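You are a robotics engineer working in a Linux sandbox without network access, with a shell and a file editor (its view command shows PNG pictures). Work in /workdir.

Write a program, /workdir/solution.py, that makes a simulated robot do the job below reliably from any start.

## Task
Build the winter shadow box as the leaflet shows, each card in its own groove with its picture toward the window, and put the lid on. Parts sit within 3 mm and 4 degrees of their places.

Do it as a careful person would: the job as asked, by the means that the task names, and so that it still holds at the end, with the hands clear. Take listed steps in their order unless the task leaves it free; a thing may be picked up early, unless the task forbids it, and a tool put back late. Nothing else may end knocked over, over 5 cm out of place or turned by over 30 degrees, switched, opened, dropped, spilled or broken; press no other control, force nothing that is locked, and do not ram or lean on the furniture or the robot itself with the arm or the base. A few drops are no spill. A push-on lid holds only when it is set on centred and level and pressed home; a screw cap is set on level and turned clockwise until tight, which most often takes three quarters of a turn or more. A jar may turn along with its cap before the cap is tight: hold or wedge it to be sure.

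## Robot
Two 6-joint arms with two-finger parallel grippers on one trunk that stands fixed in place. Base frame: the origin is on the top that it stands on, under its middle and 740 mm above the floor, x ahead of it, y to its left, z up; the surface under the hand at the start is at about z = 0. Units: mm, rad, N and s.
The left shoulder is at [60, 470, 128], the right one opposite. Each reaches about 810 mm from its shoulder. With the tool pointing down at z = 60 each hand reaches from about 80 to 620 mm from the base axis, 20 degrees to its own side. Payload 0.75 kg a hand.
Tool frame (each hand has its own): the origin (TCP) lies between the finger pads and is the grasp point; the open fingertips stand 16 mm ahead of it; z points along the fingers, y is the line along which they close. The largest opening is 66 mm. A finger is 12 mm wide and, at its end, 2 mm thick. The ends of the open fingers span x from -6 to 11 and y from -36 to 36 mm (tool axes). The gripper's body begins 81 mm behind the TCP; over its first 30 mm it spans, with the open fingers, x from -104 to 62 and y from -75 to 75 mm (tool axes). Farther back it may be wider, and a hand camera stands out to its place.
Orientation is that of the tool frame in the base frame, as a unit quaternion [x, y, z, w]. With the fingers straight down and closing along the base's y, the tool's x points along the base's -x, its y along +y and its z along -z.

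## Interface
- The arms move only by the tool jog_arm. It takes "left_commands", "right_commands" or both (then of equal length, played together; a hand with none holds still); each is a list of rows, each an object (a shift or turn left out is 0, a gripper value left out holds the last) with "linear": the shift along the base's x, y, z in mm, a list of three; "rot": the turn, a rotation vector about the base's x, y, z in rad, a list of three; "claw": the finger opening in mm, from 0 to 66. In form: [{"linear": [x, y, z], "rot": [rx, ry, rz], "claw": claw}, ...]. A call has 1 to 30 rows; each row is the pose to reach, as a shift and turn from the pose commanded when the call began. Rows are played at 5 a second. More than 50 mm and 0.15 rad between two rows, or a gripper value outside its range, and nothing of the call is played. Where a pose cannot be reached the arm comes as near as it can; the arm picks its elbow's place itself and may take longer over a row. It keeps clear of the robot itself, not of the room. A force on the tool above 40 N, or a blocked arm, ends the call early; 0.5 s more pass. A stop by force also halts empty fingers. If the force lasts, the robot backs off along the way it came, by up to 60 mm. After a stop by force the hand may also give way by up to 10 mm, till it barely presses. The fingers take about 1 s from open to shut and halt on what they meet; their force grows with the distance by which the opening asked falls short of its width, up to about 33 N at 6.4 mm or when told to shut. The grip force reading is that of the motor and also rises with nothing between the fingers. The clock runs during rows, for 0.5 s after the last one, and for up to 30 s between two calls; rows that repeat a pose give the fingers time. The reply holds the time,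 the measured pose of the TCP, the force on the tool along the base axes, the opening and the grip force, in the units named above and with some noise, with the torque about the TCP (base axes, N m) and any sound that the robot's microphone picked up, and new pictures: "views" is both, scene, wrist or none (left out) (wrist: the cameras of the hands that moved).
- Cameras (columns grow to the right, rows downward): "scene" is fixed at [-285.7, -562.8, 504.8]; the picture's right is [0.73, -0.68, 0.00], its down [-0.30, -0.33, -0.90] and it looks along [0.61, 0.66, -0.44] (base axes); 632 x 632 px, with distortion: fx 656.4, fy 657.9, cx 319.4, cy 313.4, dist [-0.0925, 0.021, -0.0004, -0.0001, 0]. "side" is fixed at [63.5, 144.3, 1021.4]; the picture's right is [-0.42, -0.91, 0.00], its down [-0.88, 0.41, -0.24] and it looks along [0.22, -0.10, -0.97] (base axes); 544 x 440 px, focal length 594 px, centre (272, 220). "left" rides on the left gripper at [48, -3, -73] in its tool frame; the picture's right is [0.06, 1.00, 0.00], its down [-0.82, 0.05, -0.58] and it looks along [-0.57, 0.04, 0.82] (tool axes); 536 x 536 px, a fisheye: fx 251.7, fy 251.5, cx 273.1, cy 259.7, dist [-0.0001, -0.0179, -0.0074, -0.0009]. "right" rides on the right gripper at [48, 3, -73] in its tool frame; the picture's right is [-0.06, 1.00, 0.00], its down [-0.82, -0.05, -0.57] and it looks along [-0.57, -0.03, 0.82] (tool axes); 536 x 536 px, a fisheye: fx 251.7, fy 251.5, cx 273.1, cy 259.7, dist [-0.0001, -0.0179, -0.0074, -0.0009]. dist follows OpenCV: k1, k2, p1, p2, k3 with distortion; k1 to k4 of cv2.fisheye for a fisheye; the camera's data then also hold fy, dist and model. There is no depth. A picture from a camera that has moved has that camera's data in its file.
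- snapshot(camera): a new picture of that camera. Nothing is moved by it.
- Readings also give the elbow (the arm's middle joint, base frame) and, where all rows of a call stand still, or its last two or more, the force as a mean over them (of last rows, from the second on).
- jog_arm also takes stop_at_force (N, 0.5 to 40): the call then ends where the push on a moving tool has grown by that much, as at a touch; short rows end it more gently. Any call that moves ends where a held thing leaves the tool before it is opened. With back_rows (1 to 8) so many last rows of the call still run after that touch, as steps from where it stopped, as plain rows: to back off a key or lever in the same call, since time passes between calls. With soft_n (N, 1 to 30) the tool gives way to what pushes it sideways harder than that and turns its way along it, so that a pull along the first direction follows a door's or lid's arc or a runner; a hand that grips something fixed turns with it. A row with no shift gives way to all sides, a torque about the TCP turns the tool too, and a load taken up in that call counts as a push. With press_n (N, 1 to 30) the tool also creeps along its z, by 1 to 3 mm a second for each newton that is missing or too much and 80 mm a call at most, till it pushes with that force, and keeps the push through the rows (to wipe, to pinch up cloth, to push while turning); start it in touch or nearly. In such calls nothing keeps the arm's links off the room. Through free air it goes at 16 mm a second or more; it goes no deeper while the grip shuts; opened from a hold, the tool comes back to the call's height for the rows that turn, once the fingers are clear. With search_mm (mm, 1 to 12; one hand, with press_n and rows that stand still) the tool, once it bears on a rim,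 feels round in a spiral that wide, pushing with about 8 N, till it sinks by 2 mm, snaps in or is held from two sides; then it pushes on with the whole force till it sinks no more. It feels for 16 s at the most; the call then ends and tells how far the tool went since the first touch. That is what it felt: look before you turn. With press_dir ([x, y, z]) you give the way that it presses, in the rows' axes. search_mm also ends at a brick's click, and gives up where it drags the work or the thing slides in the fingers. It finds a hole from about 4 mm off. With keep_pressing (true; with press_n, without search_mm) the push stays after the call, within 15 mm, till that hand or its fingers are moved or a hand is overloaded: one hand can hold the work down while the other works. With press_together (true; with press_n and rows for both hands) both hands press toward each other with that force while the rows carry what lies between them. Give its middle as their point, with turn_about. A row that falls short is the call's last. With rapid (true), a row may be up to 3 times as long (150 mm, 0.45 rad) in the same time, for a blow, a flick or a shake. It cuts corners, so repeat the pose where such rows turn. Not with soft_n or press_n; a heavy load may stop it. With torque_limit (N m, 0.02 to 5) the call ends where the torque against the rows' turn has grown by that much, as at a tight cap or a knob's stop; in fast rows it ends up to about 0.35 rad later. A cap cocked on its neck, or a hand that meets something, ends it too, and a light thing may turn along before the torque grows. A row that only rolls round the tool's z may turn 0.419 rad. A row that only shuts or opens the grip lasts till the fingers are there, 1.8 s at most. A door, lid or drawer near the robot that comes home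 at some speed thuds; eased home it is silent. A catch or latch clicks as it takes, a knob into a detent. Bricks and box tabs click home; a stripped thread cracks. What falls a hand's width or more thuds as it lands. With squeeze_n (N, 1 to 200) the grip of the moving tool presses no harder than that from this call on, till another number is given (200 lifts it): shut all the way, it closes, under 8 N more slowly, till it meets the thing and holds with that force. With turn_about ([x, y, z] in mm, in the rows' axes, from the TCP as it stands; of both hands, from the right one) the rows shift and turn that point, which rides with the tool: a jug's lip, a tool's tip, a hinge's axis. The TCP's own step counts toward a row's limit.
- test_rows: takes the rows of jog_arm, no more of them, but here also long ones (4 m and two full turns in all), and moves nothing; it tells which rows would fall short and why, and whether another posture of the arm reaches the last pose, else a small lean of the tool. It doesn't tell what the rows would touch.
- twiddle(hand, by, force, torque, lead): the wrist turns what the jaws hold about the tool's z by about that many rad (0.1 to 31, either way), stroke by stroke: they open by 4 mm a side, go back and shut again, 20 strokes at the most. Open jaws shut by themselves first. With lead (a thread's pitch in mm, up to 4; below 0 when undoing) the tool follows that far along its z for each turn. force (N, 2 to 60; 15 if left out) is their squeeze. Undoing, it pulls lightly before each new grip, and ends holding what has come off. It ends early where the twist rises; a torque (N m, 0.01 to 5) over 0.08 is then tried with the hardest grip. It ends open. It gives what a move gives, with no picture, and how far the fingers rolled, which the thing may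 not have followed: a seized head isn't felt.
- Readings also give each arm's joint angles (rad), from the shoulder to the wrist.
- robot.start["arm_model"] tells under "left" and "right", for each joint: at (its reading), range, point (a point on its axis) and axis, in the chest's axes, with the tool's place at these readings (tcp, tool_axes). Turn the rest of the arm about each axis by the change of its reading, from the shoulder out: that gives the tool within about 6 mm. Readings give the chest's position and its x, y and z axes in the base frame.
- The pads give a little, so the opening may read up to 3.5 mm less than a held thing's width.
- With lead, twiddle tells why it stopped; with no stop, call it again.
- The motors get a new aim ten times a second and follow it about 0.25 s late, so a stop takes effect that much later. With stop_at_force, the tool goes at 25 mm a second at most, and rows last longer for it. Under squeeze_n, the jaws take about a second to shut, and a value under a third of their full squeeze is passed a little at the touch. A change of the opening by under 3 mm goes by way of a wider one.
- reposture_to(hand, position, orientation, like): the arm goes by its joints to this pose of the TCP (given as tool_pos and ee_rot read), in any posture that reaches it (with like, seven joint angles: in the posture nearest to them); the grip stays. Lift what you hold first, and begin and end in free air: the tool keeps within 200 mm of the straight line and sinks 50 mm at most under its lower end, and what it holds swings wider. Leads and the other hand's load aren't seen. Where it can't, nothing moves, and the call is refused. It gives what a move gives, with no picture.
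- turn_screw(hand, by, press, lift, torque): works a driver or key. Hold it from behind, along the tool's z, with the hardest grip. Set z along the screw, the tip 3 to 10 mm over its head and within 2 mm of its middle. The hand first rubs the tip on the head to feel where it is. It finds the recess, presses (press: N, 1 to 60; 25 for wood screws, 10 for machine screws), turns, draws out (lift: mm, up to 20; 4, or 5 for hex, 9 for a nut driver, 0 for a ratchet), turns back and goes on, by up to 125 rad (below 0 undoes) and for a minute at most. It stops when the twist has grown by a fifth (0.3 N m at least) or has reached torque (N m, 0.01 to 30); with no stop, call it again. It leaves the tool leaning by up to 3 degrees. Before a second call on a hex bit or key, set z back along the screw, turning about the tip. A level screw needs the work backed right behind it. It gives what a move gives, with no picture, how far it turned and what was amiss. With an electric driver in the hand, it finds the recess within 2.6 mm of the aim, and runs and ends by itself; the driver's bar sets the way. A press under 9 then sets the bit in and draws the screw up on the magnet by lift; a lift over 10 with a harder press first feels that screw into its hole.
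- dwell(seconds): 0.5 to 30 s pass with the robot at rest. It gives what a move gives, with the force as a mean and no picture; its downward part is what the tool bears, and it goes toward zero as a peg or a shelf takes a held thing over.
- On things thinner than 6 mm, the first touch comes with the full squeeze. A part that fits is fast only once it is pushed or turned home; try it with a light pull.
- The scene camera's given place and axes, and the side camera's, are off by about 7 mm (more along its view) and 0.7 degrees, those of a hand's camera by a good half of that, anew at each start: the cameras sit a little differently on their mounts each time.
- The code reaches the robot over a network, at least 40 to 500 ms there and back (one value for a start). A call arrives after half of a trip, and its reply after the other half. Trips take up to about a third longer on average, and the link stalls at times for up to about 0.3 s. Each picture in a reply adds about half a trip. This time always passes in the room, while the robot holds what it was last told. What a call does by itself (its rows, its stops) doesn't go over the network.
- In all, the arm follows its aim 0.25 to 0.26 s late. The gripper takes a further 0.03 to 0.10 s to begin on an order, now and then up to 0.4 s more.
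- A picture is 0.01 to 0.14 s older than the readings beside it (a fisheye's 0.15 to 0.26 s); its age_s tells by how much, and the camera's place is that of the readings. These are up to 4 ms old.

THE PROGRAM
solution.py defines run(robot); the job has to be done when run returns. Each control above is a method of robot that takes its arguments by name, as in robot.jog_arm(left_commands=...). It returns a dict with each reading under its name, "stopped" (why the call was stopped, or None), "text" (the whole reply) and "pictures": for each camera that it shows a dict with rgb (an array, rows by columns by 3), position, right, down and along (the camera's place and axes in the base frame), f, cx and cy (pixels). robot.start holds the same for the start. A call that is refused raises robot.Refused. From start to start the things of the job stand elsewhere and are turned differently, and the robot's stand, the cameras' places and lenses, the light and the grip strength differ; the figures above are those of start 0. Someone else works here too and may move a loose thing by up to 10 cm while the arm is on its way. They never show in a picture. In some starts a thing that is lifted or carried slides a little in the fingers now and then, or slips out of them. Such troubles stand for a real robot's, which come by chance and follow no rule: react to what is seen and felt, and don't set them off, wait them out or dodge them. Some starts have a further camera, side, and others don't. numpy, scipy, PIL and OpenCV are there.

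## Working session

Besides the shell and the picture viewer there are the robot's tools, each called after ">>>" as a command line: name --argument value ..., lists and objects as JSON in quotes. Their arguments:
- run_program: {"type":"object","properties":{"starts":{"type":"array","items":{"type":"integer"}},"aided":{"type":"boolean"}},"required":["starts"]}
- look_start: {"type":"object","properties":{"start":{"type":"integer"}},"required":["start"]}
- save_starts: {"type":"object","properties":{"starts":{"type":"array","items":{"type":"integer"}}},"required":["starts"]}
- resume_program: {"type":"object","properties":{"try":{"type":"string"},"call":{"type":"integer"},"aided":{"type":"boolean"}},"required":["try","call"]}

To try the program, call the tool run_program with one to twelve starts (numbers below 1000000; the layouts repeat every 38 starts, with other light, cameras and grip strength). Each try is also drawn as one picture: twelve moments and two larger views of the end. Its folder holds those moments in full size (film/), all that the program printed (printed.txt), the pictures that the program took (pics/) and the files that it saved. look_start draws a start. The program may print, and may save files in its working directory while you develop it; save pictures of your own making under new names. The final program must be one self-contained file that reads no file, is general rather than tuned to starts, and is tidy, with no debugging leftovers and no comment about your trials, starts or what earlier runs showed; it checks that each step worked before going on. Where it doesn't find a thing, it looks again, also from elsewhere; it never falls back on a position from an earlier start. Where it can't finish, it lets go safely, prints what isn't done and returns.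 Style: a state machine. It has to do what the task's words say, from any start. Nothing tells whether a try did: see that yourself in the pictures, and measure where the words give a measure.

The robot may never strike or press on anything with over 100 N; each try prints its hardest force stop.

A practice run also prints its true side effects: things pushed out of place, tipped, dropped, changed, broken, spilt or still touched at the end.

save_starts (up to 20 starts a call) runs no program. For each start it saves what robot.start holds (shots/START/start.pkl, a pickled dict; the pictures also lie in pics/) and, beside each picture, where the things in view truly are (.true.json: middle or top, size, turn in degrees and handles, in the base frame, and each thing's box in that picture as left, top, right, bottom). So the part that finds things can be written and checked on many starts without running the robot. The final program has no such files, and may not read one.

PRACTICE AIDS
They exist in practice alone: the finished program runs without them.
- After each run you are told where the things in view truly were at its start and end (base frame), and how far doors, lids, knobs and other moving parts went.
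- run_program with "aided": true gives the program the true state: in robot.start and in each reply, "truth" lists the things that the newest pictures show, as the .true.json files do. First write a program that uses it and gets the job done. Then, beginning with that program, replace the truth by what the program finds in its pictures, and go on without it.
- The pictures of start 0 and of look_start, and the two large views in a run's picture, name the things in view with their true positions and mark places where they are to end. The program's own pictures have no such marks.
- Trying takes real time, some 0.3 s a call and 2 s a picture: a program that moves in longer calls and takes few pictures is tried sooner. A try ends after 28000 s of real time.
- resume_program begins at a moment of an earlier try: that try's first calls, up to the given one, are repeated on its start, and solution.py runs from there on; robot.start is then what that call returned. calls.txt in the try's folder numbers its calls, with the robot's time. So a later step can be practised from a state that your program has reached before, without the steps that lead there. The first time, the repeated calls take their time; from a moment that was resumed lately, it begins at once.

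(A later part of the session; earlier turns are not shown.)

```bash
cd /workdir && cat src/j_job.py
```

```text
# ------------------------------------------------------------------ the job

SPOTS = [(280, 180), (280, 360), (280, 0), (170, 200), (400, 200), (170, 0), (400, 0), (170, 380), (400, 380)]
ENTRY_TRIES = (0, 0, 0.9, -0.9, 1.7, -1.7)
AIM = np.array([0.8, 0.35, 1.3, 0.8, 0.5, 0.22])
LID_AIM = np.array([0.6, 0.6, 1.3, 0.5, 0.5, 0.35])
MAX_SETBACKS = 8
Errand = namedtuple("Errand", "arm grip base place")


class Job:
    """The state machine. A state does one step, checks it, and returns the next state."""

    def __init__(self, robot):
        self.room = Room(robot)
        self.left, self.right = self.room.arms.values()
        self.case, self.lid = self.room.case, self.room.lid
        self.faced, self.stock, self.linked = False, None, False
        self.placed, self.closed = 0, False
        self.holds, self.setter, self.errand = [], None, None
        self.setbacks = self.misses = self.pushes = 0

    def run(self):
        state = self.wake
        while state is not None:
            try:
                print('==', state.__name__, self.placed) #D
                state = state()
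            except Trouble as trouble:
                print(f"setback: {trouble}")
                self.setbacks += 1
                state = self.finish if isinstance(trouble, Stuck) or self.setbacks > MAX_SETBACKS else self.recover

    @property
    def card(self):
        return list(CARDS)[self.placed]

    def slot(self):
        rack, k = self.stock[self.card]
        return rack.pose @ pose((0, SLOTS[k], SLOT_FLOOR))

    def seat(self):
        return self.case.pose @ pose((0, GROOVES[self.placed], FLOOR))

    def choose(self):
        """The state that fits what is known and what is held."""
        if any(thing.pose is None for thing in self.room.things):
            return self.find
        if not self.faced:
            return self.find_window
        if self.stock is None:
            return self.sort_cards
        if not self.linked:
            return self.link_arms
        if self.setter is not None:
            return self.check_card
        if self.placed < len(CARDS):
            return self.carry_card if self.holds else self.pick_card
        if not self.closed:
            return self.pick_lid if self.lid in self.room.things else self.set_lid
        return self.finish

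    def recover(self):
        for arm in (self.left, self.right):
            self.room.rise(arm)
            if not arm.in_step:
                arm.wake()
        return self.choose

    # ---- survey

    def wake(self):
        for arm in (self.left, self.right):
            arm.wake()
            self.room.calibrate_hand(arm)
        return self.choose

    def find(self):
        room = self.room
        for arm, things in ((self.left, [self.case, *room.racks]), (self.right, room.things), (self.left, room.things)):
            wanted = [thing for thing in things if thing.pose is None]
            if wanted and (arm.load is None or self.holds):
                out = 1 if arm is self.left else -1
                room.park(room.other(arm))
                room.scan(arm, [t.last[:2, 3] for t in wanted if t.last is not None] + [(x, out * y) for x, y in SPOTS], wanted)
        missing = [thing.name for thing in room.things if thing.pose is None]
        if missing:
            raise Trouble("cannot find the " + ", the ".join(missing))
        return self.choose

    def find_window(self):
        """Looks at both long sides of the case to tell which has the window."""
        room, arm, votes = self.room, self.left, 0
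        room.park(self.right)
        for side in (1, -1):
            yaw = yaw_of(self.case.pose)
            pic = room.view(arm, self.case, 200, [yaw, yaw + np.pi], aside=(0, 110 * side))
            fit = room.measure(arm, self.case, pic)
            turned = assess(pic, self.case.shape, fit.pose @ turn(np.pi * Z), fit.modes, room.blockers(arm, self.case))
            votes += evidence(fit.support) - evidence(turned)
        print('  votes', round(votes)) #D
        if abs(votes) < 15:
            raise Trouble("cannot tell the case's window from its back")
        if votes < 0:
            room.belief.turn_round(self.case)
        self.faced = True
        return self.choose

    def sort_cards(self):
        """Tells the cards apart by the colours of their fronts; their backs are grey."""
        room, arm, misfits = self.room, self.left, []
        room.park(self.right)
        for rack in room.racks:
            if np.sin(yaw_of(rack.pose)) > 0:
                room.belief.turn_round(rack)
            for _ in range(2):
                yaw = yaw_of(rack.pose)
                pic = room.view(arm, rack, 170, [yaw, yaw + np.pi], aside=(0, -125))
                misfit = tone_misfits(pic, rack, room.measure(arm, rack, pic))
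                if len(set(misfit.argmin(1))) > 2:
                    break
                room.belief.turn_round(rack)
            misfits.append(misfit)
        misfits = np.vstack(misfits)
        places, cards = linear_sum_assignment(misfits)
        print('  cards', cards, misfits[places, cards]) #D
        if misfits[places, cards].max() > 0.3:
            raise Trouble("cannot tell the cards apart")
        self.stock = {list(CARDS)[card]: (room.racks[place // 4], place % 4) for place, card in zip(places, cards)}
        return self.choose

    def link_arms(self):
        """Shows the right hand's camera what the left one has measured, so that the two arms agree."""
        room, arm = self.room, self.right
        room.park(self.left)
        for thing in (min(room.racks, key=lambda rack: rack.pose[1, 3]), self.case):
            goal = room.view_pose(arm, thing, 230)
            if goal is not None:
                room.travel(arm, goal)
                room.measure(arm, thing, arm.picture())
        self.linked = True
        return self.choose

    # ---- cards

    def restock(self, rack):
        rack.shape = rack_shape([(rack, k) in self.stock.values() for k in range(len(SLOTS))])

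    def pick_card(self):
        room, plan = self.room, Planner(self.room)
        rack, k = self.stock[self.card]
        holds = plan.chain([h for h in plan.holds(TOP_GRIPS + SIDE_GRIPS) if plan.can_pick(h, self.slot())], self.seat())
        print('  ', self.card, [(h.arm.side, *h.grip) for h in holds]) #D
        arm, grip = holds[0]
        G, look = grip_pose(grip), room.measure
        room.park(room.other(arm))
        if grip in SIDE_GRIPS:
            room.measure(arm, rack, room.view(arm, rack, 200))
            look = room.track
        room.travel(arm, raised(self.slot(), grip.depth + 36) @ G, claw=18)
        look(arm, rack, arm.picture())
        arm.go(raised(self.slot(), grip.depth + 9) @ G)
        look(arm, rack, arm.picture())
        card = self.slot() @ pose((0, 0.5 * rack.modes[k], 0))
        arm.go(card @ G, pace=6)
        arm.settle(card, inv(G), (1.5, 2.5, 1.5, 1.2, 0.7, 0.7))
        arm.grip(0)
        print('  width', arm.width, arm.miss(card, inv(G))) #D
        if not holds_card(arm):
            arm.grip(18)
            raise Trouble(f"missed the {self.card} card")
        arm.load, self.holds = Load(in_grip(inv(arm.tool()) @ card, inv(G)), CARD_BOX), holds
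        del self.stock[self.card]
        self.restock(rack)
        arm.go(raised(arm.tool(), 20), pace=5, learn=False)
        arm.go(plan.aloft(holds[0], raised(card, 140), 0.02))
        return self.carry_card

    def check_grip(self, arm):
        if not holds_card(arm):
            arm.load, self.holds = None, []
            raise Stuck(f"lost the {self.card} card")

    def carry_card(self):
        arm = self.holds[0].arm
        self.check_grip(arm)
        plan = Planner(self.room)
        if len(self.holds) == 1 and not plan.can_seat(self.holds[0], self.seat(), 0.03):
            self.holds = plan.chain(self.holds, self.seat())
        if len(self.holds) > 1:
            return self.hand_over
        self.room.park(self.room.other(arm))
        self.room.travel(arm, plan.aloft(self.holds[0], raised(self.seat(), 130), 0.03))
        return self.approach_case

    def hand_over(self):
        room, plan = self.room, Planner(self.room)
        (giver, _), (taker, grip) = self.holds[:2]
        G = grip_pose(grip)
        room.park(taker)
        room.travel(giver, plan.meeting(*self.holds[:2]) @ inv(giver.load.pose))
        self.check_grip(giver)
        room.travel(taker, plan.side_view(self.holds[1], giver.tool() @ giver.load.pose), claw=20)
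        card = room.card_seen(taker, taker.picture(), giver)
        if hands_apart(Hold(giver, grip_of(in_grip(inv(giver.tool()) @ card, giver.load.pose))), self.holds[1]) < 8:
            self.regard(card)
            return self.carry_card
        taker.go(card @ pose((grip.depth + 18) * Z) @ G)
        taker.go(card @ G, pace=6)
        taker.settle(card, inv(G), (1.2, 1.2, 1.2, 1, 0.6, 0.7))
        taker.grip(0)
        print('  width', taker.width, taker.miss(card, inv(G))) #D
        if not holds_card(taker):
            taker.grip(20)
            taker.go(backed(taker.tool(), 40))
            raise Trouble("the second hand missed the card")
        taker.load = Load(in_grip(inv(taker.tool()) @ card, inv(G)), CARD_BOX)
        self.holds, giver.load = self.holds[1:], None
        giver.grip(16)
        giver.go(backed(giver.tool(), 40))
        return self.carry_card

    def regard(self, card):
        """Takes in the pose at which the held card was seen."""
        arm = self.holds[0].arm
        print('  in hand', to_six(inv(arm.load.pose @ pose(91 * Z)) @ inv(arm.tool()) @ card @ pose(91 * Z)) * [1, 1, 1, 57, 57, 57]) #D
        arm.load = Load(in_grip(inv(arm.tool()) @ card, arm.load.pose), CARD_BOX)
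        self.holds = [Hold(arm, grip_of(arm.load.pose))]
        ends = far_corner(arm.picture(), inv(arm.mount) @ arm.load.pose, self.holds[0].grip.end)
        print('  grip', np.array(self.holds[0].grip), 'corner', ends) #D
        arm.load.corner = None if ends is None else ends.mean()

    def slipped(self, pic, pixels):
        """Whether the held card's far corner has left its place in the picture by more than so many pixels."""
        arm, grip = self.holds[0]
        ends, before = far_corner(pic, inv(arm.mount) @ arm.load.pose, grip.end), arm.load.corner
        print('  corner', ends, before) #D
        if ends is None:
            return before is not None
        if before is None:
            before, pixels = 0, pixels + 3
        return not ends[0] - pixels <= before <= ends[1] + pixels

    def inspect_card(self):
        """The free hand looks at the card's face, to measure how it lies in the fingers."""
        room, holder = self.room, self.holds[0].arm
        arm = room.other(holder)
        room.rise(holder)
        self.check_grip(holder)
        goal = room.face_view(arm, holder.tool() @ holder.load.pose)
        if goal is None:
            raise Trouble("cannot get a view of the card in the other hand")
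        room.travel(arm, goal, claw=66)
        pic = arm.picture()
        room.track(arm, self.case, pic)
        self.regard(room.card_seen(arm, pic, holder))
        room.rise(holder)
        return self.carry_card

    def entry(self, height, gap, dip):
        """The card dipped toward the camera's end, that far over its seat and with that gap to the wall there."""
        end = self.holds[0].grip.end
        gap += max(RIM - FLOOR - height, 0) * np.tan(dip * DEG)
        return dipped(self.seat() @ pose((end * (0.5 - gap), ENTRY_TRIES[self.misses], height)), end, dip)

    def watch(self, pixels):
        """Measures the case from the hand with the card; tells whether the card still lies as it did."""
        arm = self.holds[0].arm
        self.check_grip(arm)
        pic = arm.picture()
        self.room.measure(arm, self.case, pic)
        return not self.slipped(pic, pixels)

    def approach_case(self):
        """Brings one lower corner of the card just inside the rim, over its groove."""
        arm = self.holds[0].arm
        for place in ((118, 4, 4.5), (108.5, 3.5, 4.3)):
            if not self.watch(1):
                return self.inspect_card
            arm.go(self.entry(*place) @ inv(arm.load.pose), pace=6)
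        arm.settle(self.entry(108, 3, 4.3), arm.load.pose, (1.5, 1, 1.3, 1, 0.6, 0.5))
        return self.touch_wall

    def touch_wall(self):
        """Feels for the wall with that corner, which tells exactly where the corner is."""
        arm, grip = self.holds[0]
        arm.go(self.entry(108, -2, 4.3) @ inv(arm.load.pose), pace=2.5, learn=False)
        self.room.belief.loosen(self.case, 1.5, 0.7)
        if not self.watch(3):
            return self.inspect_card
        corner = apply(inv(self.seat()) @ arm.tool() @ arm.load.pose, (grip.end * CARD_HALF, 0, 0))
        beyond = grip.end * corner[0] + max(RIM - FLOOR - corner[2], 0) * np.tan(4.3 * DEG) - WALL_IN[0]
        print('  beyond', round(beyond, 1), corner) #D
        if beyond > 0:
            arm.load.pose = arm.load.pose @ pose(-grip.end * beyond * X)
        return self.aim_card

    def aim_card(self):
        """Lines the card up with both of its grooves."""
        arm = self.holds[0].arm
        for _ in range(3):
            aim = self.entry(108, 0.2, 4.3)
            print('  aim', arm.miss(aim, arm.load.pose)) #D
            if (np.abs(arm.miss(aim, arm.load.pose)) < 1.5 * AIM).all():
                break
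            arm.settle(aim, arm.load.pose, AIM)
            if not self.watch(3):
                return self.inspect_card
        return self.enter_card

    def descend(self, *places):
        """Lowers the card through the places; tells how far the hand stays above the last."""
        arm = self.holds[0].arm
        cards = [self.entry(*place) for place in places]
        arm.go(*(card @ inv(arm.load.pose) for card in cards), pace=4.5, learn=False)
        print('  lowered', places[-1][0], arm.miss(cards[-1], arm.load.pose), arm.force) #D
        return -arm.miss(cards[-1], arm.load.pose)[2]

    def enter_card(self):
        """Sets that corner against the wall and into the groove, and levels the card into the groove opposite."""
        lag = self.descend((105, -1.2, 4.2), (100, -1.2, 3), (92, 0, 1.2))
        if lag > 6 or self.slipped(self.holds[0].arm.picture(), 5):
            return self.back_out
        return self.lower_card

    def back_out(self):
        self.room.rise(self.holds[0].arm)
        self.room.belief.loosen(self.case, 1, 0.5)
        self.misses = (self.misses + 1) % len(ENTRY_TRIES)
        if self.misses == 0:
            raise Trouble(f"the {self.card} card does not go into its groove")
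        return self.inspect_card

    def lower_card(self):
        """Runs the card down its grooves as far as the fingers have room, and lets it slide home."""
        arm, grip = self.holds[0]
        by_wall = self.placed in (0, len(CARDS) - 1)
        release = grip.depth + 5 + 0.15 * abs(grip.tilt) if by_wall else max(5, grip.depth - 7)
        for place in ((70, 0.1, 0.6), (45, 0.3, 0.3), (release, 0.5, 0)):
            if self.descend(place) > 9:
                return self.back_out
        arm.grip(4)
        self.room.belief.loosen(self.case, 1, 0.5)
        arm.load, self.holds, self.setter = None, [], self.holds[0]
        arm.go(raised(arm.tool(), 40 - release), pace=6)
        return self.check_card

    def check_card(self):
        """Looks along the card's top edge to see that it is down; pushes it down if that does not show."""
        arm, grip = self.setter
        self.case.shape = case_shape(self.placed + 1)
        self.room.park(self.room.other(arm))
        self.room.travel(arm, raised(self.seat(), 48) @ grip_pose(grip), claw=18)
        pic = arm.picture()
        self.room.measure(arm, self.case, pic)
        ends = far_corner(pic, inv(arm.camera()) @ self.seat(), grip.end)
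        print('  seated', ends) #D
        high = ends is not None and ends[0] > 3
        if self.pushes < 2 and (high or ends is None and self.pushes == 0):
            return self.push_card
        if high:
            raise Stuck(f"the {self.card} card does not go down in its groove")
        self.placed, self.setter = self.placed + 1, None
        self.setbacks = self.misses = self.pushes = 0
        if self.placed == len(CARDS):
            for rack in self.room.racks:
                rack.size = RACK
        return self.choose

    def push_card(self):
        arm, grip = self.setter
        touch = self.seat() @ grip_pose(grip._replace(depth=0))
        self.pushes += 1
        arm.grip(0)
        arm.settle(raised(touch, 25), np.eye(4), (2, 0.8, 2, 1, 1, 1))
        arm.go(raised(touch, -2), pace=3, learn=False)
        arm.go(raised(touch, 25), pace=6)
        return self.check_card

    # ---- lid

    def lid_seats(self):
        return [raised(self.case.pose, RIM - PLUG) @ turn(half * np.pi * Z) for half in (0, 1)]

    def pick_lid(self):
        """Takes the lid by its knob: for the case, or for an empty rack from where the other arm can take it."""
        room, plan, arms = self.room, Planner(self.room), [self.left, self.right]
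        base, move = self.case, plan.lid_move(self.lid.pose, self.lid_seats(), arms)
        for rack in room.racks:
            if move is None:
                tops = [raised(rack.pose, RACK[2]) @ turn(k * np.pi / 2 * Z) for k in range(4)]
                tops = [top for top in tops if plan.lid_move(top, self.lid_seats(), arms)]
                base, move = rack, plan.lid_move(self.lid.pose, tops, arms)
        if move is None:
            raise Trouble("no grip takes the lid to the case")
        arm, G, goal = move
        print('  lid', arm.side, round(np.arccos(-G[2, 2]) / DEG), base.name) #D
        self.errand = Errand(arm, G, base, inv(base.pose) @ goal)
        room.park(room.other(arm))
        if self.lid.pose[2, 3] < RIM / 2:
            room.travel(arm, raised(goal, 45 if base is self.case else 110) @ G)
            room.measure(arm, base, arm.picture())
        room.travel(arm, raised(self.lid.pose, max(140 - self.lid.pose[2, 3], 45)) @ G, claw=44)
        room.measure(arm, self.lid, arm.picture())
        arm.go(raised(self.lid.pose, 30) @ G)
        room.measure(arm, self.lid, arm.picture())
        arm.go(self.lid.pose @ G, pace=6)
        arm.settle(self.lid.pose, inv(G), (1.2, 1.2, 1.5, 0.8, 0.8, 1.5))
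        arm.grip(0)
        print('  width', arm.width) #D
        if not holds_knob(arm):
            arm.grip(44)
            raise Trouble("missed the lid's knob")
        arm.load = Load(inv(arm.tool()) @ self.lid.pose, LID_BOX)
        room.things.remove(self.lid)
        arm.go(raised(arm.tool(), 15), pace=5, learn=False)
        room.rise(arm)
        return self.set_lid

    def lid_goal(self, height):
        return raised(self.errand.base.pose @ self.errand.place, height)

    def watch_lid(self):
        """Measures how the lid hangs in the fingers, and what shows of the place that it goes to."""
        room, arm = self.room, self.errand.arm
        if not holds_knob(arm):
            self.lid.last, self.lid.pose, arm.load = arm.tool() @ arm.load.pose, None, None
            room.things.append(self.lid)
            raise Trouble("lost the lid")
        pic, knob = arm.picture(), (0, 0, KNOB[1] - 8)
        fit = swivel_fit(pic, plate_shape(), inv(arm.mount), arm.load.pose, knob, spread(2, 2.5, about=knob), (0, 6, -6, 12, -12))
        print('  lid in hand', round(fit.score, 2), to_six(inv(arm.load.pose) @ arm.mount @ fit.pose) * [1, 1, 1, 57, 57, 57]); dev_fit('plate', fit, plate_shape()) #D
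        if fit.score < FAIR_FIT:
            raise Trouble("cannot make out the lid in the hand")
        arm.load.pose = arm.mount @ fit.pose
        room.track(arm, self.errand.base, pic)

    def set_lid(self):
        """Holds the lid centred and level over its place, lowers it till it bears, and lets go."""
        room, arm = self.room, self.errand.arm
        room.park(room.other(arm))
        room.travel(arm, self.lid_goal(45) @ inv(arm.load.pose))
        self.watch_lid()
        arm.go(self.lid_goal(18) @ inv(arm.load.pose), pace=8)
        for _ in range(3):
            self.watch_lid()
            print('  aim', arm.miss(self.lid_goal(11), arm.load.pose)) #D
            if (np.abs(arm.miss(self.lid_goal(11), arm.load.pose)) < 1.6 * LID_AIM).all():
                break
            arm.settle(self.lid_goal(11), arm.load.pose, LID_AIM)
        for height in (3, -1):
            arm.go(self.lid_goal(height) @ inv(arm.load.pose), pace=3, learn=False)
            print('  down', height, arm.miss(self.lid_goal(0), arm.load.pose), arm.force) #D
            if arm.miss(self.lid_goal(height), arm.load.pose)[2] < -2:
                break
        arm.grip(44)
        arm.load = None
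        room.things.append(self.lid)
        room.put(self.lid, self.lid_goal(0))
        arm.go(raised(arm.tool(), 35), pace=8)
        return self.press_lid if self.errand.base is self.case else self.choose

    def press_lid(self):
        """Presses on the knob with the shut fingertips."""
        room, arm, G = self.room, self.errand.arm, self.errand.grip
        room.measure(arm, self.lid, arm.picture())
        above, touch = arm.tool(), raised(self.lid.pose, 16) @ G
        print('  lid on case', to_six(inv(self.lid_goal(0)) @ self.lid.pose) * [1, 1, 1, 57, 57, 57]) #D
        arm.grip(0)
        arm.go(raised(touch, 3), raised(touch, -9), pace=4, learn=False)
        print('  pressed', gap(touch, arm.tool())[:3], arm.force) #D
        arm.go(raised(touch, 8), above, pace=6, learn=False)
        arm.grip(44)
        return self.check_lid

    def check_lid(self):
        """The lid is on when none of its corners stands proud of its seat."""
        room, arm = self.room, self.errand.arm
        room.put(self.lid, self.lid.pose)
        room.measure(arm, self.lid, arm.picture())
        corners = apply(inv(self.lid_goal(0)) @ self.lid.pose, grid((-1, 1), (-1, 1), [0]) * LID)
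        print('  lid on case', to_six(inv(self.lid_goal(0)) @ self.lid.pose) * [1, 1, 1, 57, 57, 57], corners[:, 2]) #D
        if corners[:, 2].max() > 3.5:
            raise Trouble("the lid is not home")
        self.closed = True
        return self.choose

    # ---- the end

    def resting_places(self):
        """Where what is held could be set down: a card in a free slot, the lid where it lay."""
        if not self.holds:
            return [self.lid.pose]
        return [rack.pose @ pose((0, SLOTS[k], SLOT_FLOOR)) @ turn(half * np.pi * Z)
                for rack in self.room.racks if rack.pose is not None
                for k in range(len(SLOTS)) if (rack, k) not in self.stock.values() for half in (0, 1)]

    def set_down(self, arm):
        """Takes the arm's load over a resting place if it can, lowers it till it bears, and lets go."""
        with suppress(Trouble):
            self.room.rise(arm)
            plan, G = Planner(self.room), inv(arm.load.pose)
            for place in self.resting_places():
                if plan.can(arm, place @ G, raised(place, 140) @ G):
                    self.room.travel(arm, raised(place, 140) @ G)
                    arm.go(raised(place, 18) @ G, pace=8)
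                    arm.settle(raised(place, 16), arm.load.pose, AIM)
                    break
        with suppress(Trouble):
            goal = arm.tool()
            while gap(goal, arm.tool())[2] < 5 and apply(goal @ arm.load.pose, arm.load.outline)[:, 2].min() > -3:
                goal = raised(goal, -5)
                arm.go(goal, pace=3, learn=False)
        with suppress(Trouble):
            arm.load = None
            arm.grip(arm.width + 16)

    def finish(self):
        """Frees the hands, takes them clear, and tells what is not done."""
        for arm in (self.left, self.right):
            if arm.load is not None:
                self.set_down(arm)
            with suppress(Trouble):
                self.room.rise(arm)
                self.room.park(arm)
        undone = [f"the {card} card" for card in list(CARDS)[self.placed:]] + ["the lid"] * (not self.closed)
        print("Not done: " + ", ".join(undone) if undone else "The shadow box is built and closed.")
        return None


def holds_card(arm):
    return 0.5 < arm.width < 3


def holds_knob(arm):
    return 17 < arm.width < 28


def run(robot):
    Job(robot).run()
```

```bash
cd /workdir && cat src/a_geom.py src/b_vision.py src/c_shapes.py
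```

```text
from collections import namedtuple
from contextlib import suppress

import cv2
import numpy as np
from scipy.optimize import linear_sum_assignment
from scipy.spatial.transform import Rotation
from scipy.special import ndtr

X, Y, Z = np.eye(3)
DEG = np.pi / 180


# ------------------------------------------------------------------ poses (4 x 4, mm)

def pose(p=(0, 0, 0), R=None):
    T = np.eye(4)
    T[:3, 3] = p
    if R is not None:
        T[:3, :3] = R
    return T


def turn(rotvec):
    return pose(R=cv2.Rodrigues(np.array(rotvec, float))[0])


def inv(T):
    return pose(-T[:3, :3].T @ T[:3, 3], T[:3, :3].T)


def apply(T, points):
    return np.asarray(points, float) @ T[:3, :3].T + T[:3, 3]


def from_six(v):
    """Pose from a shift and a rotation vector."""
    return pose(v[:3]) @ turn(v[3:6])


def to_six(T):
    return np.r_[T[:3, 3], Rotation.from_matrix(T[:3, :3]).as_rotvec()]


def gap(T, goal):
    """Shift and turn, along the base axes, that take T to goal."""
    return np.r_[goal[:3, 3] - T[:3, 3], Rotation.from_matrix(goal[:3, :3] @ T[:3, :3].T).as_rotvec()]


def shifted(T, six):
    return pose(T[:3, 3] + six[:3], (turn(six[3:]) @ T)[:3, :3])


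def between(T, goal, part):
    return shifted(T, part * gap(T, goal))


def raised(T, height):
    return pose(height * Z) @ T


def about(point, rotvec):
    """A turn about a point."""
    return pose(point) @ turn(rotvec) @ pose(-np.asarray(point, float))


def adjoint(T):
    """Takes a small shift and turn in T's own axes to the axes that T is given in."""
    A = np.kron(np.eye(2), T[:3, :3])
    A[:3, 3:] = np.cross(T[:3, 3], T[:3, :3].T).T
    return A


def standing(x, y, yaw, z=0.0):
    return pose((x, y, z)) @ turn(yaw * Z)


def yaw_of(T):
    return np.arctan2(T[1, 0], T[0, 0])


def nearest_rotation(M):
    u, _, vt = np.linalg.svd(np.asarray(M, float))
    return u @ vt


def unit(v):
    return v / (np.linalg.norm(v, axis=-1, keepdims=True) + 1e-12)



def grid(*ticks):
    """All combinations of the ticks, one to a row."""
    return np.array(np.meshgrid(*ticks, indexing="ij")).reshape(len(ticks), -1).T

# ------------------------------------------------------------------ pictures and edge fitting

class Picture:
    """A hand camera's picture with its lens, and a mask of the part that shows the room."""

    def __init__(self, data):
        self.rgb = np.asarray(data["rgb"])
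        self.focal = np.array([data["f"], data.get("fy", data["f"])], float)
        self.centre = np.array([data["cx"], data["cy"]], float)
        self.dist = np.asarray(data["dist"], float)
        axes = np.array([data["right"], data["down"], data["along"]], float).T
        self.read_pose = pose(data["position"], nearest_rotation(axes))
        self.log = np.log(cv2.GaussianBlur(self.rgb.astype(np.float32), (0, 0), 0.7) + 25)
        rows, cols = np.indices(self.rgb.shape[:2])
        height, width = rows.shape
        self.lit = np.hypot(rows - height / 2, cols - width / 2) < 0.5 * min(rows.shape) - 12
        self.lit &= np.hypot(rows - self.centre[1], cols - self.centre[0]) < 0.5 * min(rows.shape) - 8
        self.free = self.lit

    def leave_out(self, outlines):
        """Takes polygons, given in the camera's frame, out of the free part of the picture."""
        covered = np.zeros(self.lit.shape, np.uint8)
        for corners in outlines:
            ends = np.roll(corners, -1, axis=0)
            dense = np.linspace(corners, ends, 30, axis=1).reshape(-1, 3)
            cv2.fillPoly(covered, [np.round(self.project(dense)).astype(np.int32)], 1)
        self.free = self.lit & (cv2.dilate(covered, np.ones((9, 9), np.uint8)) == 0)

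    def project(self, points):
        """Pixels of points given in the camera's frame."""
        radius = np.hypot(points[..., 0], points[..., 1]) + 1e-9
        angle = np.minimum(np.arctan2(radius, points[..., 2]), 1.35)
        k, a2 = self.dist, angle * angle
        scale = angle * (1 + a2 * (k[0] + a2 * (k[1] + a2 * (k[2] + a2 * k[3])))) / radius
        return points[..., :2] * scale[..., None] * self.focal + self.centre

    def inside(self, mask, uv):
        col = np.clip(np.round(uv[..., 0]).astype(int), 0, mask.shape[1] - 1)
        row = np.clip(np.round(uv[..., 1]).astype(int), 0, mask.shape[0] - 1)
        return mask[row, col]

    @staticmethod
    def sample(image, uv):
        uv = uv.astype(np.float32)
        return cv2.remap(image, uv[..., 0], uv[..., 1], cv2.INTER_LINEAR, borderMode=cv2.BORDER_REPLICATE)

    def slopes(self, uv, normal, reach, step=0.5):
        """Change of log colour per pixel along each normal, within reach of uv."""
        offsets = np.arange(-reach - step, reach + 1.5 * step, step)
        line = uv[:, None] + offsets[None, :, None] * normal[:, None]
        along = normal[:, None, ::-1] * [0.8, -0.8]
        ahead, behind = line + 0.6 * normal[:, None], line - 0.6 * normal[:, None]
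        change = sum(self.sample(self.log, ahead + s * along) - self.sample(self.log, behind + s * along)
                     for s in (-1, 1))
        return offsets, change / 2.4


Edge = namedtuple("Edge", "a b bright tag mode facing", defaults=(None, "", None, None))
Fit = namedtuple("Fit", "pose modes score support information")


class Shape:
    """Straight edges of a thing, the boxes that may hide them, and ways in which it may deform.

    An edge's `bright` points to its brighter side where that is known. Its `mode` maps
    points to their shifts per unit of each deformation. With `facing` it shows only from that side.
    """

    def __init__(self, edges, boxes=(), mode_spread=(), spacing=3.0):
        self.edges, self.mode_spread = edges, np.array(mode_spread, float)
        self.boxes = np.array(boxes, float).reshape(-1, 2, 3)
        points, along, bright, tags, modes, index = [], [], [], [], [], []
        for i, edge in enumerate(edges):
            a, span = np.array(edge.a, float), np.subtract(edge.b, edge.a)
            count = max(1, int(round(np.linalg.norm(span) / spacing)))
            run = a + np.outer((np.arange(count) + 0.5) / count, span)
            points.append(run)
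            along += [span / count] * count
            bright += [np.zeros(3) if edge.bright is None else edge.bright] * count
            tags += [edge.tag] * count
            index += [i] * count
            modes.append(edge.mode(run) if edge.mode else np.zeros((count, len(self.mode_spread), 3)))
        self.points, self.modes = np.concatenate(points), np.concatenate(modes)
        self.along, self.bright = np.array(along, float), np.array(bright, float)
        self.tags, self.index = np.array(tags), np.array(index)
        self.facing = np.array([np.zeros(3) if e.facing is None else e.facing for e in edges])[self.index]

    def bent(self, modes):
        return self.points + np.einsum("nkj,k->nj", self.modes, modes)


def hidden(points, eye, boxes, skin=0.2):
    """Which points lie behind one of the axis-parallel boxes, seen from eye."""
    if not len(boxes):
        return np.zeros(len(points), bool)
    ray = eye - points
    ray = np.where(np.abs(ray) < 1e-9, 1e-9, ray)[:, None]
    near, far = (boxes[None, :, 0] + skin - points[:, None]) / ray, (boxes[None, :, 1] - skin - points[:, None]) / ray
    enter, leave = np.minimum(near, far).max(2), np.maximum(near, far).min(2)
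    return ((enter < leave) & (leave > 0) & (enter < 1)).any(1)


Sight = namedtuple("Sight", "index uv normal sign weight")


def sight(pic, shape, T, modes, blockers=()):
    """Where the visible edge points of a shape at pose T (camera frame) fall in the picture."""
    points = shape.bent(modes)
    seen = apply(T, points)
    uv = pic.project(seen)
    ok = pic.inside(pic.free, uv)
    ok &= (unit(inv(T)[:3, 3] - points) * shape.facing).sum(1) > -0.06
    ok[ok] = ~hidden(shape.points[ok], inv(T)[:3, 3], shape.boxes)
    for frame, boxes in blockers:
        ok[ok] = ~hidden(apply(inv(frame), seen[ok]), inv(frame)[:3, 3], boxes)
    index = np.nonzero(ok)[0]
    seen, uv = seen[index], uv[index]
    tangent = (pic.project(seen + 0.1 * shape.along[index] @ T[:3, :3].T) - uv) * 10
    normal = unit(tangent)[:, ::-1] * [1, -1]
    sign = ((pic.project(seen + 0.1 * shape.bright[index] @ T[:3, :3].T) - uv) * normal).sum(1) * 10
    sign = np.where(np.abs(sign) > 0.15, np.sign(sign), 0)
    return Sight(index, uv, normal, sign, np.minimum(np.linalg.norm(tangent, axis=1) / 3, 1.5))


def edge_strength(pic, view, reach):
    offsets, slope = pic.slopes(view.uv, view.normal, reach)
    strength = np.sqrt((slope ** 2).mean(2) + 2 * slope.var(2))
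    wrong_way = view.sign[:, None] * slope.mean(2) < 0
    return offsets, np.where(wrong_way, 0, strength)


def edge_peaks(pic, view, reach):
    """Sub-pixel offsets and trust (0 to 1) of all edges that cross each point's normal."""
    offsets, strength = edge_strength(pic, view, reach)
    left, mid, right = strength[:, :-2], strength[:, 1:-1], strength[:, 2:]
    peak = (mid > left) & (mid >= right) & (mid > 0.012)
    fine = np.clip(0.25 * (left - right) / np.minimum(left - 2 * mid + right, -1e-9), -0.25, 0.25)
    return offsets[1:-1] + fine, np.where(peak, mid ** 2 / (mid ** 2 + 0.035 ** 2), 0)


def image_jacobian(pic, shape, T, modes, view):
    """Pixels along the normals per shift and turn of the shape (own axes) and per deformation."""
    points = shape.bent(modes)[view.index]
    seen = apply(T, points)
    per_mm = np.stack([((pic.project(seen + 0.01 * T[:3, k]) - view.uv) * view.normal).sum(1) * 100
                       for k in range(3)], 1)
    return np.hstack([per_mm, np.cross(points, per_mm), np.einsum("nkj,nj->nk", shape.modes[view.index], per_mm)])


def assess(pic, shape, T, modes, blockers=()):
    """For each tag, how much of its edges is met in the picture and how much is in view."""
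    view = sight(pic, shape, T, modes, blockers)
    if not len(view.index):
        return {}
    found, trust = edge_peaks(pic, view, 1.5)
    match = (trust * np.exp(-0.5 * (found / 0.7) ** 2)).max(1) * view.weight
    tags = shape.tags[view.index]
    return {tag: np.array([match[tags == tag].sum(), view.weight[tags == tag].sum()]) for tag in set(tags)}


def evidence(support):
    return sum(met - 0.45 * shown for met, shown in support.values())


def fit_shape(pic, shape, start, modes, prior, reaches=(3, 2, 1.5), blockers=()):
    """Moves a shape from its start pose (camera frame) onto the picture's edges.

    prior is (pose, 6 x 6 information in that pose's own axes). The fit's information is
    what the edges alone tell about the pose.
    """
    T, count = start, len(shape.mode_spread)
    pull = np.zeros((6 + count, 6 + count))
    pull[:6, :6], pull[6:, 6:] = prior[1], np.diag(shape.mode_spread ** -2.0)
    for reach in reaches:
        view = sight(pic, shape, T, modes, blockers)
        if len(view.index) < 8:
            return Fit(T, modes, 0.0, {}, np.zeros((6, 6)))
        found, trust = edge_peaks(pic, view, reach)
        J = image_jacobian(pic, shape, T, modes, view)
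        away, step = np.r_[to_six(inv(prior[0]) @ T), modes], np.zeros(6 + count)
        for width in reach * np.array([0.7, 0.55, 0.45, 0.35, 0.3, 0.3]):
            liking = trust * np.exp(-0.5 * ((found - (J @ step)[:, None]) / width) ** 2)
            best = liking.argmax(1)[:, None]
            target = np.take_along_axis(found, best, 1)[:, 0]
            weight = np.take_along_axis(liking, best, 1)[:, 0] * view.weight / (0.5 + width) ** 2
            total = J.T @ (J * weight[:, None]) + pull
            step = np.linalg.solve(total, J.T @ (weight * target) - pull @ away)
        T, modes = T @ from_six(step), modes + step[6:]
    support = assess(pic, shape, T, modes, blockers)
    met, shown = sum(support.values(), np.zeros(2))
    return Fit(T, modes, met / (shown + 10), support, np.linalg.inv(np.linalg.inv(total)[:6, :6]) - prior[1])


def likely_poses(pic, shape, start, modes, covariance, blockers=(), keep=3):
    """Starts for a fit: poses and deformations near start under which many edges are met."""
    view = sight(pic, shape, start, modes, blockers)
    if len(view.index) < 8:
        return []
    J = image_jacobian(pic, shape, start, modes, view)
    root = np.zeros((J.shape[1],) * 2)
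    root[:6, :6], root[6:, 6:] = np.linalg.cholesky(covariance), np.diag(shape.mode_spread)
    wander = np.linalg.norm(J @ root, axis=1)
    reach = int(np.clip(2.5 * np.percentile(wander, 80), 4, 24))
    found, trust = edge_peaks(pic, view, reach)
    trust = (trust * view.weight[:, None]).astype(np.float32)
    dice, rows = np.random.default_rng(0), np.arange(len(J))
    tries = dice.normal(size=(1500, len(root)))
    for blur in (2.5, 1.8, 1.3, 1.0, 0.8):
        bell = np.exp(-0.5 * (np.arange(-14, 15) * 0.5 / blur) ** 2)
        table = np.pad(np.max([np.roll(trust, k - 14, 1) * b for k, b in enumerate(bell) if b > 0.05], 0), ((0, 0), (1, 1)))
        moves = (tries @ (J @ root).T).astype(np.float32)
        columns = np.clip(2 * (moves + reach) + 1.5, 0, table.shape[1] - 1).astype(int)
        worth = table[rows, columns].sum(1) / view.weight.sum() - 0.002 * (tries ** 2).sum(1)
        leaders = []
        for i in np.argsort(-worth)[:300]:
            if len(leaders) < 4 * keep and all(np.abs(moves[i] - moves[j]).mean() > 1.0 for j in leaders):
                leaders.append(i)
        narrow = np.linalg.inv((J @ root).T @ (J @ root) / (len(J) * (0.5 * blur) ** 2) + 4 * np.eye(len(root)))
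        jitter = dice.normal(size=(len(leaders), 80, len(root))) @ np.linalg.cholesky(narrow).T
        jitter[:, 0] = 0
        best, tries = tries[leaders], (tries[leaders][:, None] + jitter).reshape(-1, len(root))
    return [(start @ from_six(step), modes + step[6:]) for step in best[:keep] @ root.T]


def best_fit(pic, shape, start, modes, information, blockers=()):
    """The best of several fits within what information leaves open round start."""
    starts = [(start, modes)] + likely_poses(pic, shape, start, modes, np.linalg.inv(information), blockers)
    return max((fit_shape(pic, shape, T, bend, (start, information), blockers=blockers) for T, bend in starts),
               key=lambda fit: fit.score)


def spread(mm, degrees, about=(0, 0, 0)):
    """Information of a pose that is known to so many mm and degrees about a point of its own."""
    lever = np.eye(6)
    lever[:3, 3:] = np.cross(np.eye(3), about).T
    sigma = np.r_[np.broadcast_to(mm, 3), np.broadcast_to(degrees, 3) * DEG]
    return lever.T @ np.diag(sigma ** -2.0) @ lever


def sweep(pic, camera, level, centre, radius, yaws, keep=4, cell=2.5):
    """Poses on the table, within radius of centre, at which some level edges match best."""
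    half = int((radius + 115) / cell)
    size, rim = 2 * half + 1, int(112 / cell)
    ticks = (np.arange(size) - half) * cell
    east, north = np.meshgrid(ticks + centre[0], ticks + centre[1])
    layers = {}
    for height in {e.a[2] for e in level}:
        uv = pic.project(apply(inv(camera), np.dstack([east, north, np.full_like(east, height)])))
        flat = cv2.GaussianBlur(pic.sample(pic.log, uv), (0, 0), 0.8)
        layers[height] = np.dstack([flat, pic.inside(pic.free, uv).astype(np.float32)])
    found = []
    for yaw in yaws:
        warp = cv2.getRotationMatrix2D((half, half), yaw / DEG, 1.0)
        maps = {}
        for height, layer in layers.items():
            turned = cv2.warpAffine(layer, warp, (size, size))
            colour, free = np.ascontiguousarray(turned[..., :3]), turned[..., 3] > 0.99
            slope = [cv2.Sobel(colour, cv2.CV_32F, 1 - k, k, scale=0.125) for k in (0, 1)]
            grey = [cv2.transform(s, np.full((1, 3), 1 / 3, np.float32)) for s in slope]
            power = [3 * cv2.transform(s * s, np.full((1, 3), 1 / 3, np.float32)) - 2 * g * g
                     for s, g in zip(slope, grey)]
            for k in (0, 1):
                clear = np.maximum(power[k] - 3 * power[1 - k], 0) / (power[k] + 0.02 ** 2)
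                for sign in (-1, 0, 1):
                    answer = cv2.dilate(clear * (sign * grey[k] >= 0), np.ones((3, 3), np.uint8))
                    maps[height, k, sign] = np.cumsum(np.where(free, answer, np.float32(0.25)), axis=k)
        total, length = 0, 0
        for e in level:
            low, high = np.round(np.sort([e.a[:2], e.b[:2]], axis=0) / cell).astype(int)
            k = int(high[0] - low[0] > high[1] - low[1])
            sums = maps[e.a[2], k, 0 if e.bright is None else int(np.sign(e.bright[k]))]
            total = total + (sums[rim + high[1]:size - rim + high[1], rim + high[0]:size - rim + high[0]]
                             - sums[rim + low[1]:size - rim + low[1], rim + low[0]:size - rim + low[0]])
            length += (high - low).max()
        for _ in range(3):
            row, col = np.unravel_index(total.argmax(), total.shape)
            place = standing(*centre[:2], yaw) @ pose((ticks[rim + col], ticks[rim + row], 0))
            found.append((total[row, col] / length, place))
            total[max(row - 4, 0):row + 5, max(col - 4, 0):col + 5] = 0
    chosen = []
    for score, place in sorted(found, key=lambda item: -item[0]):
        if len(chosen) < keep and all(np.linalg.norm(gap(place, other) / [6, 6, 6, 1, 1, 7 * DEG]) > 1
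                                      for _, other in chosen):
            chosen.append((score, place))
    return chosen


# ------------------------------------------------------------------ the things of the job
# Case, racks and cards: x along the cards, -y the way the pictures and the window face, z up.

CARD_HALF, CARD_HEIGHT = 65.0, 105.0
CARD_BOX = ((-CARD_HALF, -1, 0), (CARD_HALF, 1, CARD_HEIGHT))
RIM, FLOOR, RIB_TOP = 134.0, 22.5, 127.2
WALL_IN, WALL_OUT = (65.5, 44.0), (71.5, 50.0)
GROOVES = 38.5 - 11.0 * np.arange(8)
RACK, SLOTS, SLOT_FLOOR, PIVOT = (73.0, 76.0, 20.0), (-60.0, -20.0, 20.0, 60.0), 8.0, 14.0
LID, KNOB, PLUG = (74.0, 53.0, 12.3), (12.8, 34.0), 6.0
LID_BOX = ((-LID[0], -LID[1], 0), LID)
FINGER = np.array([(-27.8, 7.28, -55), (-2.1, 0.04, 16), (7.44, 0.04, 16), (7.44, 2.37, 16), (13.15, 14.26, -12)])


def ring(half_x, half_y, z, tag, bright=0):
    """Edges of a level rectangle; bright is 1 where the outside is brighter, -1 the inside."""
    edges = []
    for s in (-1, 1):
        edges.append(Edge((s * half_x, -half_y, z), (s * half_x, half_y, z), bright * s * X if bright else None, tag))
        edges.append(Edge((-half_x, s * half_y, z), (half_x, s * half_y, z), bright * s * Y if bright else None, tag))
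    return edges


def case_shape(filled=0):
    """The case with cards in its first so many grooves."""
    (xi, yi), (xo, yo) = WALL_IN, WALL_OUT
    edges = ring(xo + 0.1, yo + 0.1, RIM, "rim") + ring(xi - 0.1, yi - 0.1, RIM, "rim", 1)
    edges += ring(74, 53, 0, "foot")
    edges += [Edge((-60, -yi, 125), (60, -yi, 125), None, "window"), Edge((-60, -yo, 125), (60, -yo, 125), None, "window"),
              Edge((-60, -53, 21), (60, -53, 21), None, "window")]
    boxes = [((-xo, yi, 0), (xo, yo, RIM)), ((-xo, -yo, 125), (xo, -yi, RIM)), ((-74, -53, 0), (74, 53, 21))]
    for s in (-1, 1):
        boxes.append(((min(s * xi, s * xo), -yo, 0), (max(s * xi, s * xo), yo, RIM)))
        edges += [Edge((s * xo, t * yo, 26), (s * xo, t * yo, 130), None, "corner") for t in (-1, 1)]
        for y in GROOVES[filled:]:
            edges += [Edge((s * 60.5, y + t * 1.5, 40), (s * 60.5, y + t * 1.5, 121), t * Y, "rib") for t in (-1, 1)]
    if filled:
        boxes.append(((-xi, GROOVES[filled - 1] - 1, FLOOR), (xi, yi, FLOOR + CARD_HEIGHT)))
    return Shape(edges, boxes)


def rack_shape(stocked):
    """A rack with cards in the slots that are stocked; the lean of each card is a deformation."""
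    (xr, yr, top), edges = RACK, []
    boxes = [((-xr, -yr, 0), (xr, yr, top))]
    for k, y in enumerate(SLOTS):
        def lean(points, k=k):
            shifts = np.zeros((len(points), len(SLOTS), 3))
            shifts[:, k, 1] = (points[:, 2] - PIVOT) / (SLOT_FLOOR + CARD_HEIGHT - PIVOT)
            return shifts

        high = SLOT_FLOOR + CARD_HEIGHT
        for s in (-1, 1):
            if stocked[k]:
                facing = Y if s < 0 else None
                edges.append(Edge((-CARD_HALF, y + s, high), (CARD_HALF, y + s, high), None, f"top{k}", lean, facing))
                edges += [Edge((t * CARD_HALF, y + s, top + 3), (t * CARD_HALF, y + s, high), None, "side", lean,
                               None if s > 0 else unit(Y - 0.2 * t * X)) for t in (-1, 1)]
            else:
                edges.append(Edge((-CARD_HALF, y + 1.3 * s, top), (CARD_HALF, y + 1.3 * s, top), s * Y, f"slot{k}"))
        if stocked[k]:
            boxes.append(((-CARD_HALF, y - 1, SLOT_FLOOR), (CARD_HALF, y + 1, high)))
    edges += ring(xr, yr, top, "block") + ring(xr, yr, 0, "foot")
    return Shape(edges, boxes, [3.0] * len(SLOTS))


def card_shape():
    x, top = CARD_HALF, CARD_HEIGHT
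    edges = []
    for s in (-1, 1):
        edges += [Edge((-x, s, z), (x, s, z), None, "long") for z in (0, top)]
        edges += [Edge((t * x, s, 0), (t * x, s, top), None, "short") for t in (-1, 1)]
    return Shape(edges, [CARD_BOX])


def lid_shape():
    (xl, yl, top), (radius, high) = LID, KNOB
    rim = [(radius * np.cos(a), radius * np.sin(a), high) for a in np.linspace(0, 2 * np.pi, 25)]
    edges = ring(xl, yl, top, "plate") + [Edge(a, b, None, "knob") for a, b in zip(rim, rim[1:])]
    return Shape(edges, [((-0.8 * radius, -0.8 * radius, top), (0.8 * radius, 0.8 * radius, high))], spacing=2.5)


def plate_shape():
    return Shape(ring(*LID, "plate"), spacing=2.0)


def finger_corners(width, side):
    """Tool frame: a finger's root, the two ends of its tip, and a point on its back."""
    return FINGER * [1, side, 1] + [0, side * width / 2, 0]


def finger_shape(width):
    edges = []
    for side in (-1, 1):
        root, tip, nose, nail, back = finger_corners(width, side)
        edges += [Edge(root, tip, -side * Y, "inner"), Edge(tip, nose, -side * Y, "tip"), Edge(nail, back, side * Y, "back")]
    return Shape(edges, spacing=1.2)


def gripper_outlines(width):
    """Polygons in the tool frame that cover the gripper as its camera sees it."""
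    outlines = [np.array([(-50, -300, -70), (-50, 300, -70), (-50, 300, -100), (-50, -300, -100)], float)]
    for side in (-1, 1):
        rest = np.array([(12, 29, -22), (16, 24, -28), (16, 300, -28), (-19, 300, -75), (-19, 1, -75)])
        outlines.append(np.vstack([finger_corners(width, side), rest * [1, side, 1] + [0, side * width / 2, 0]]))
    return outlines
```

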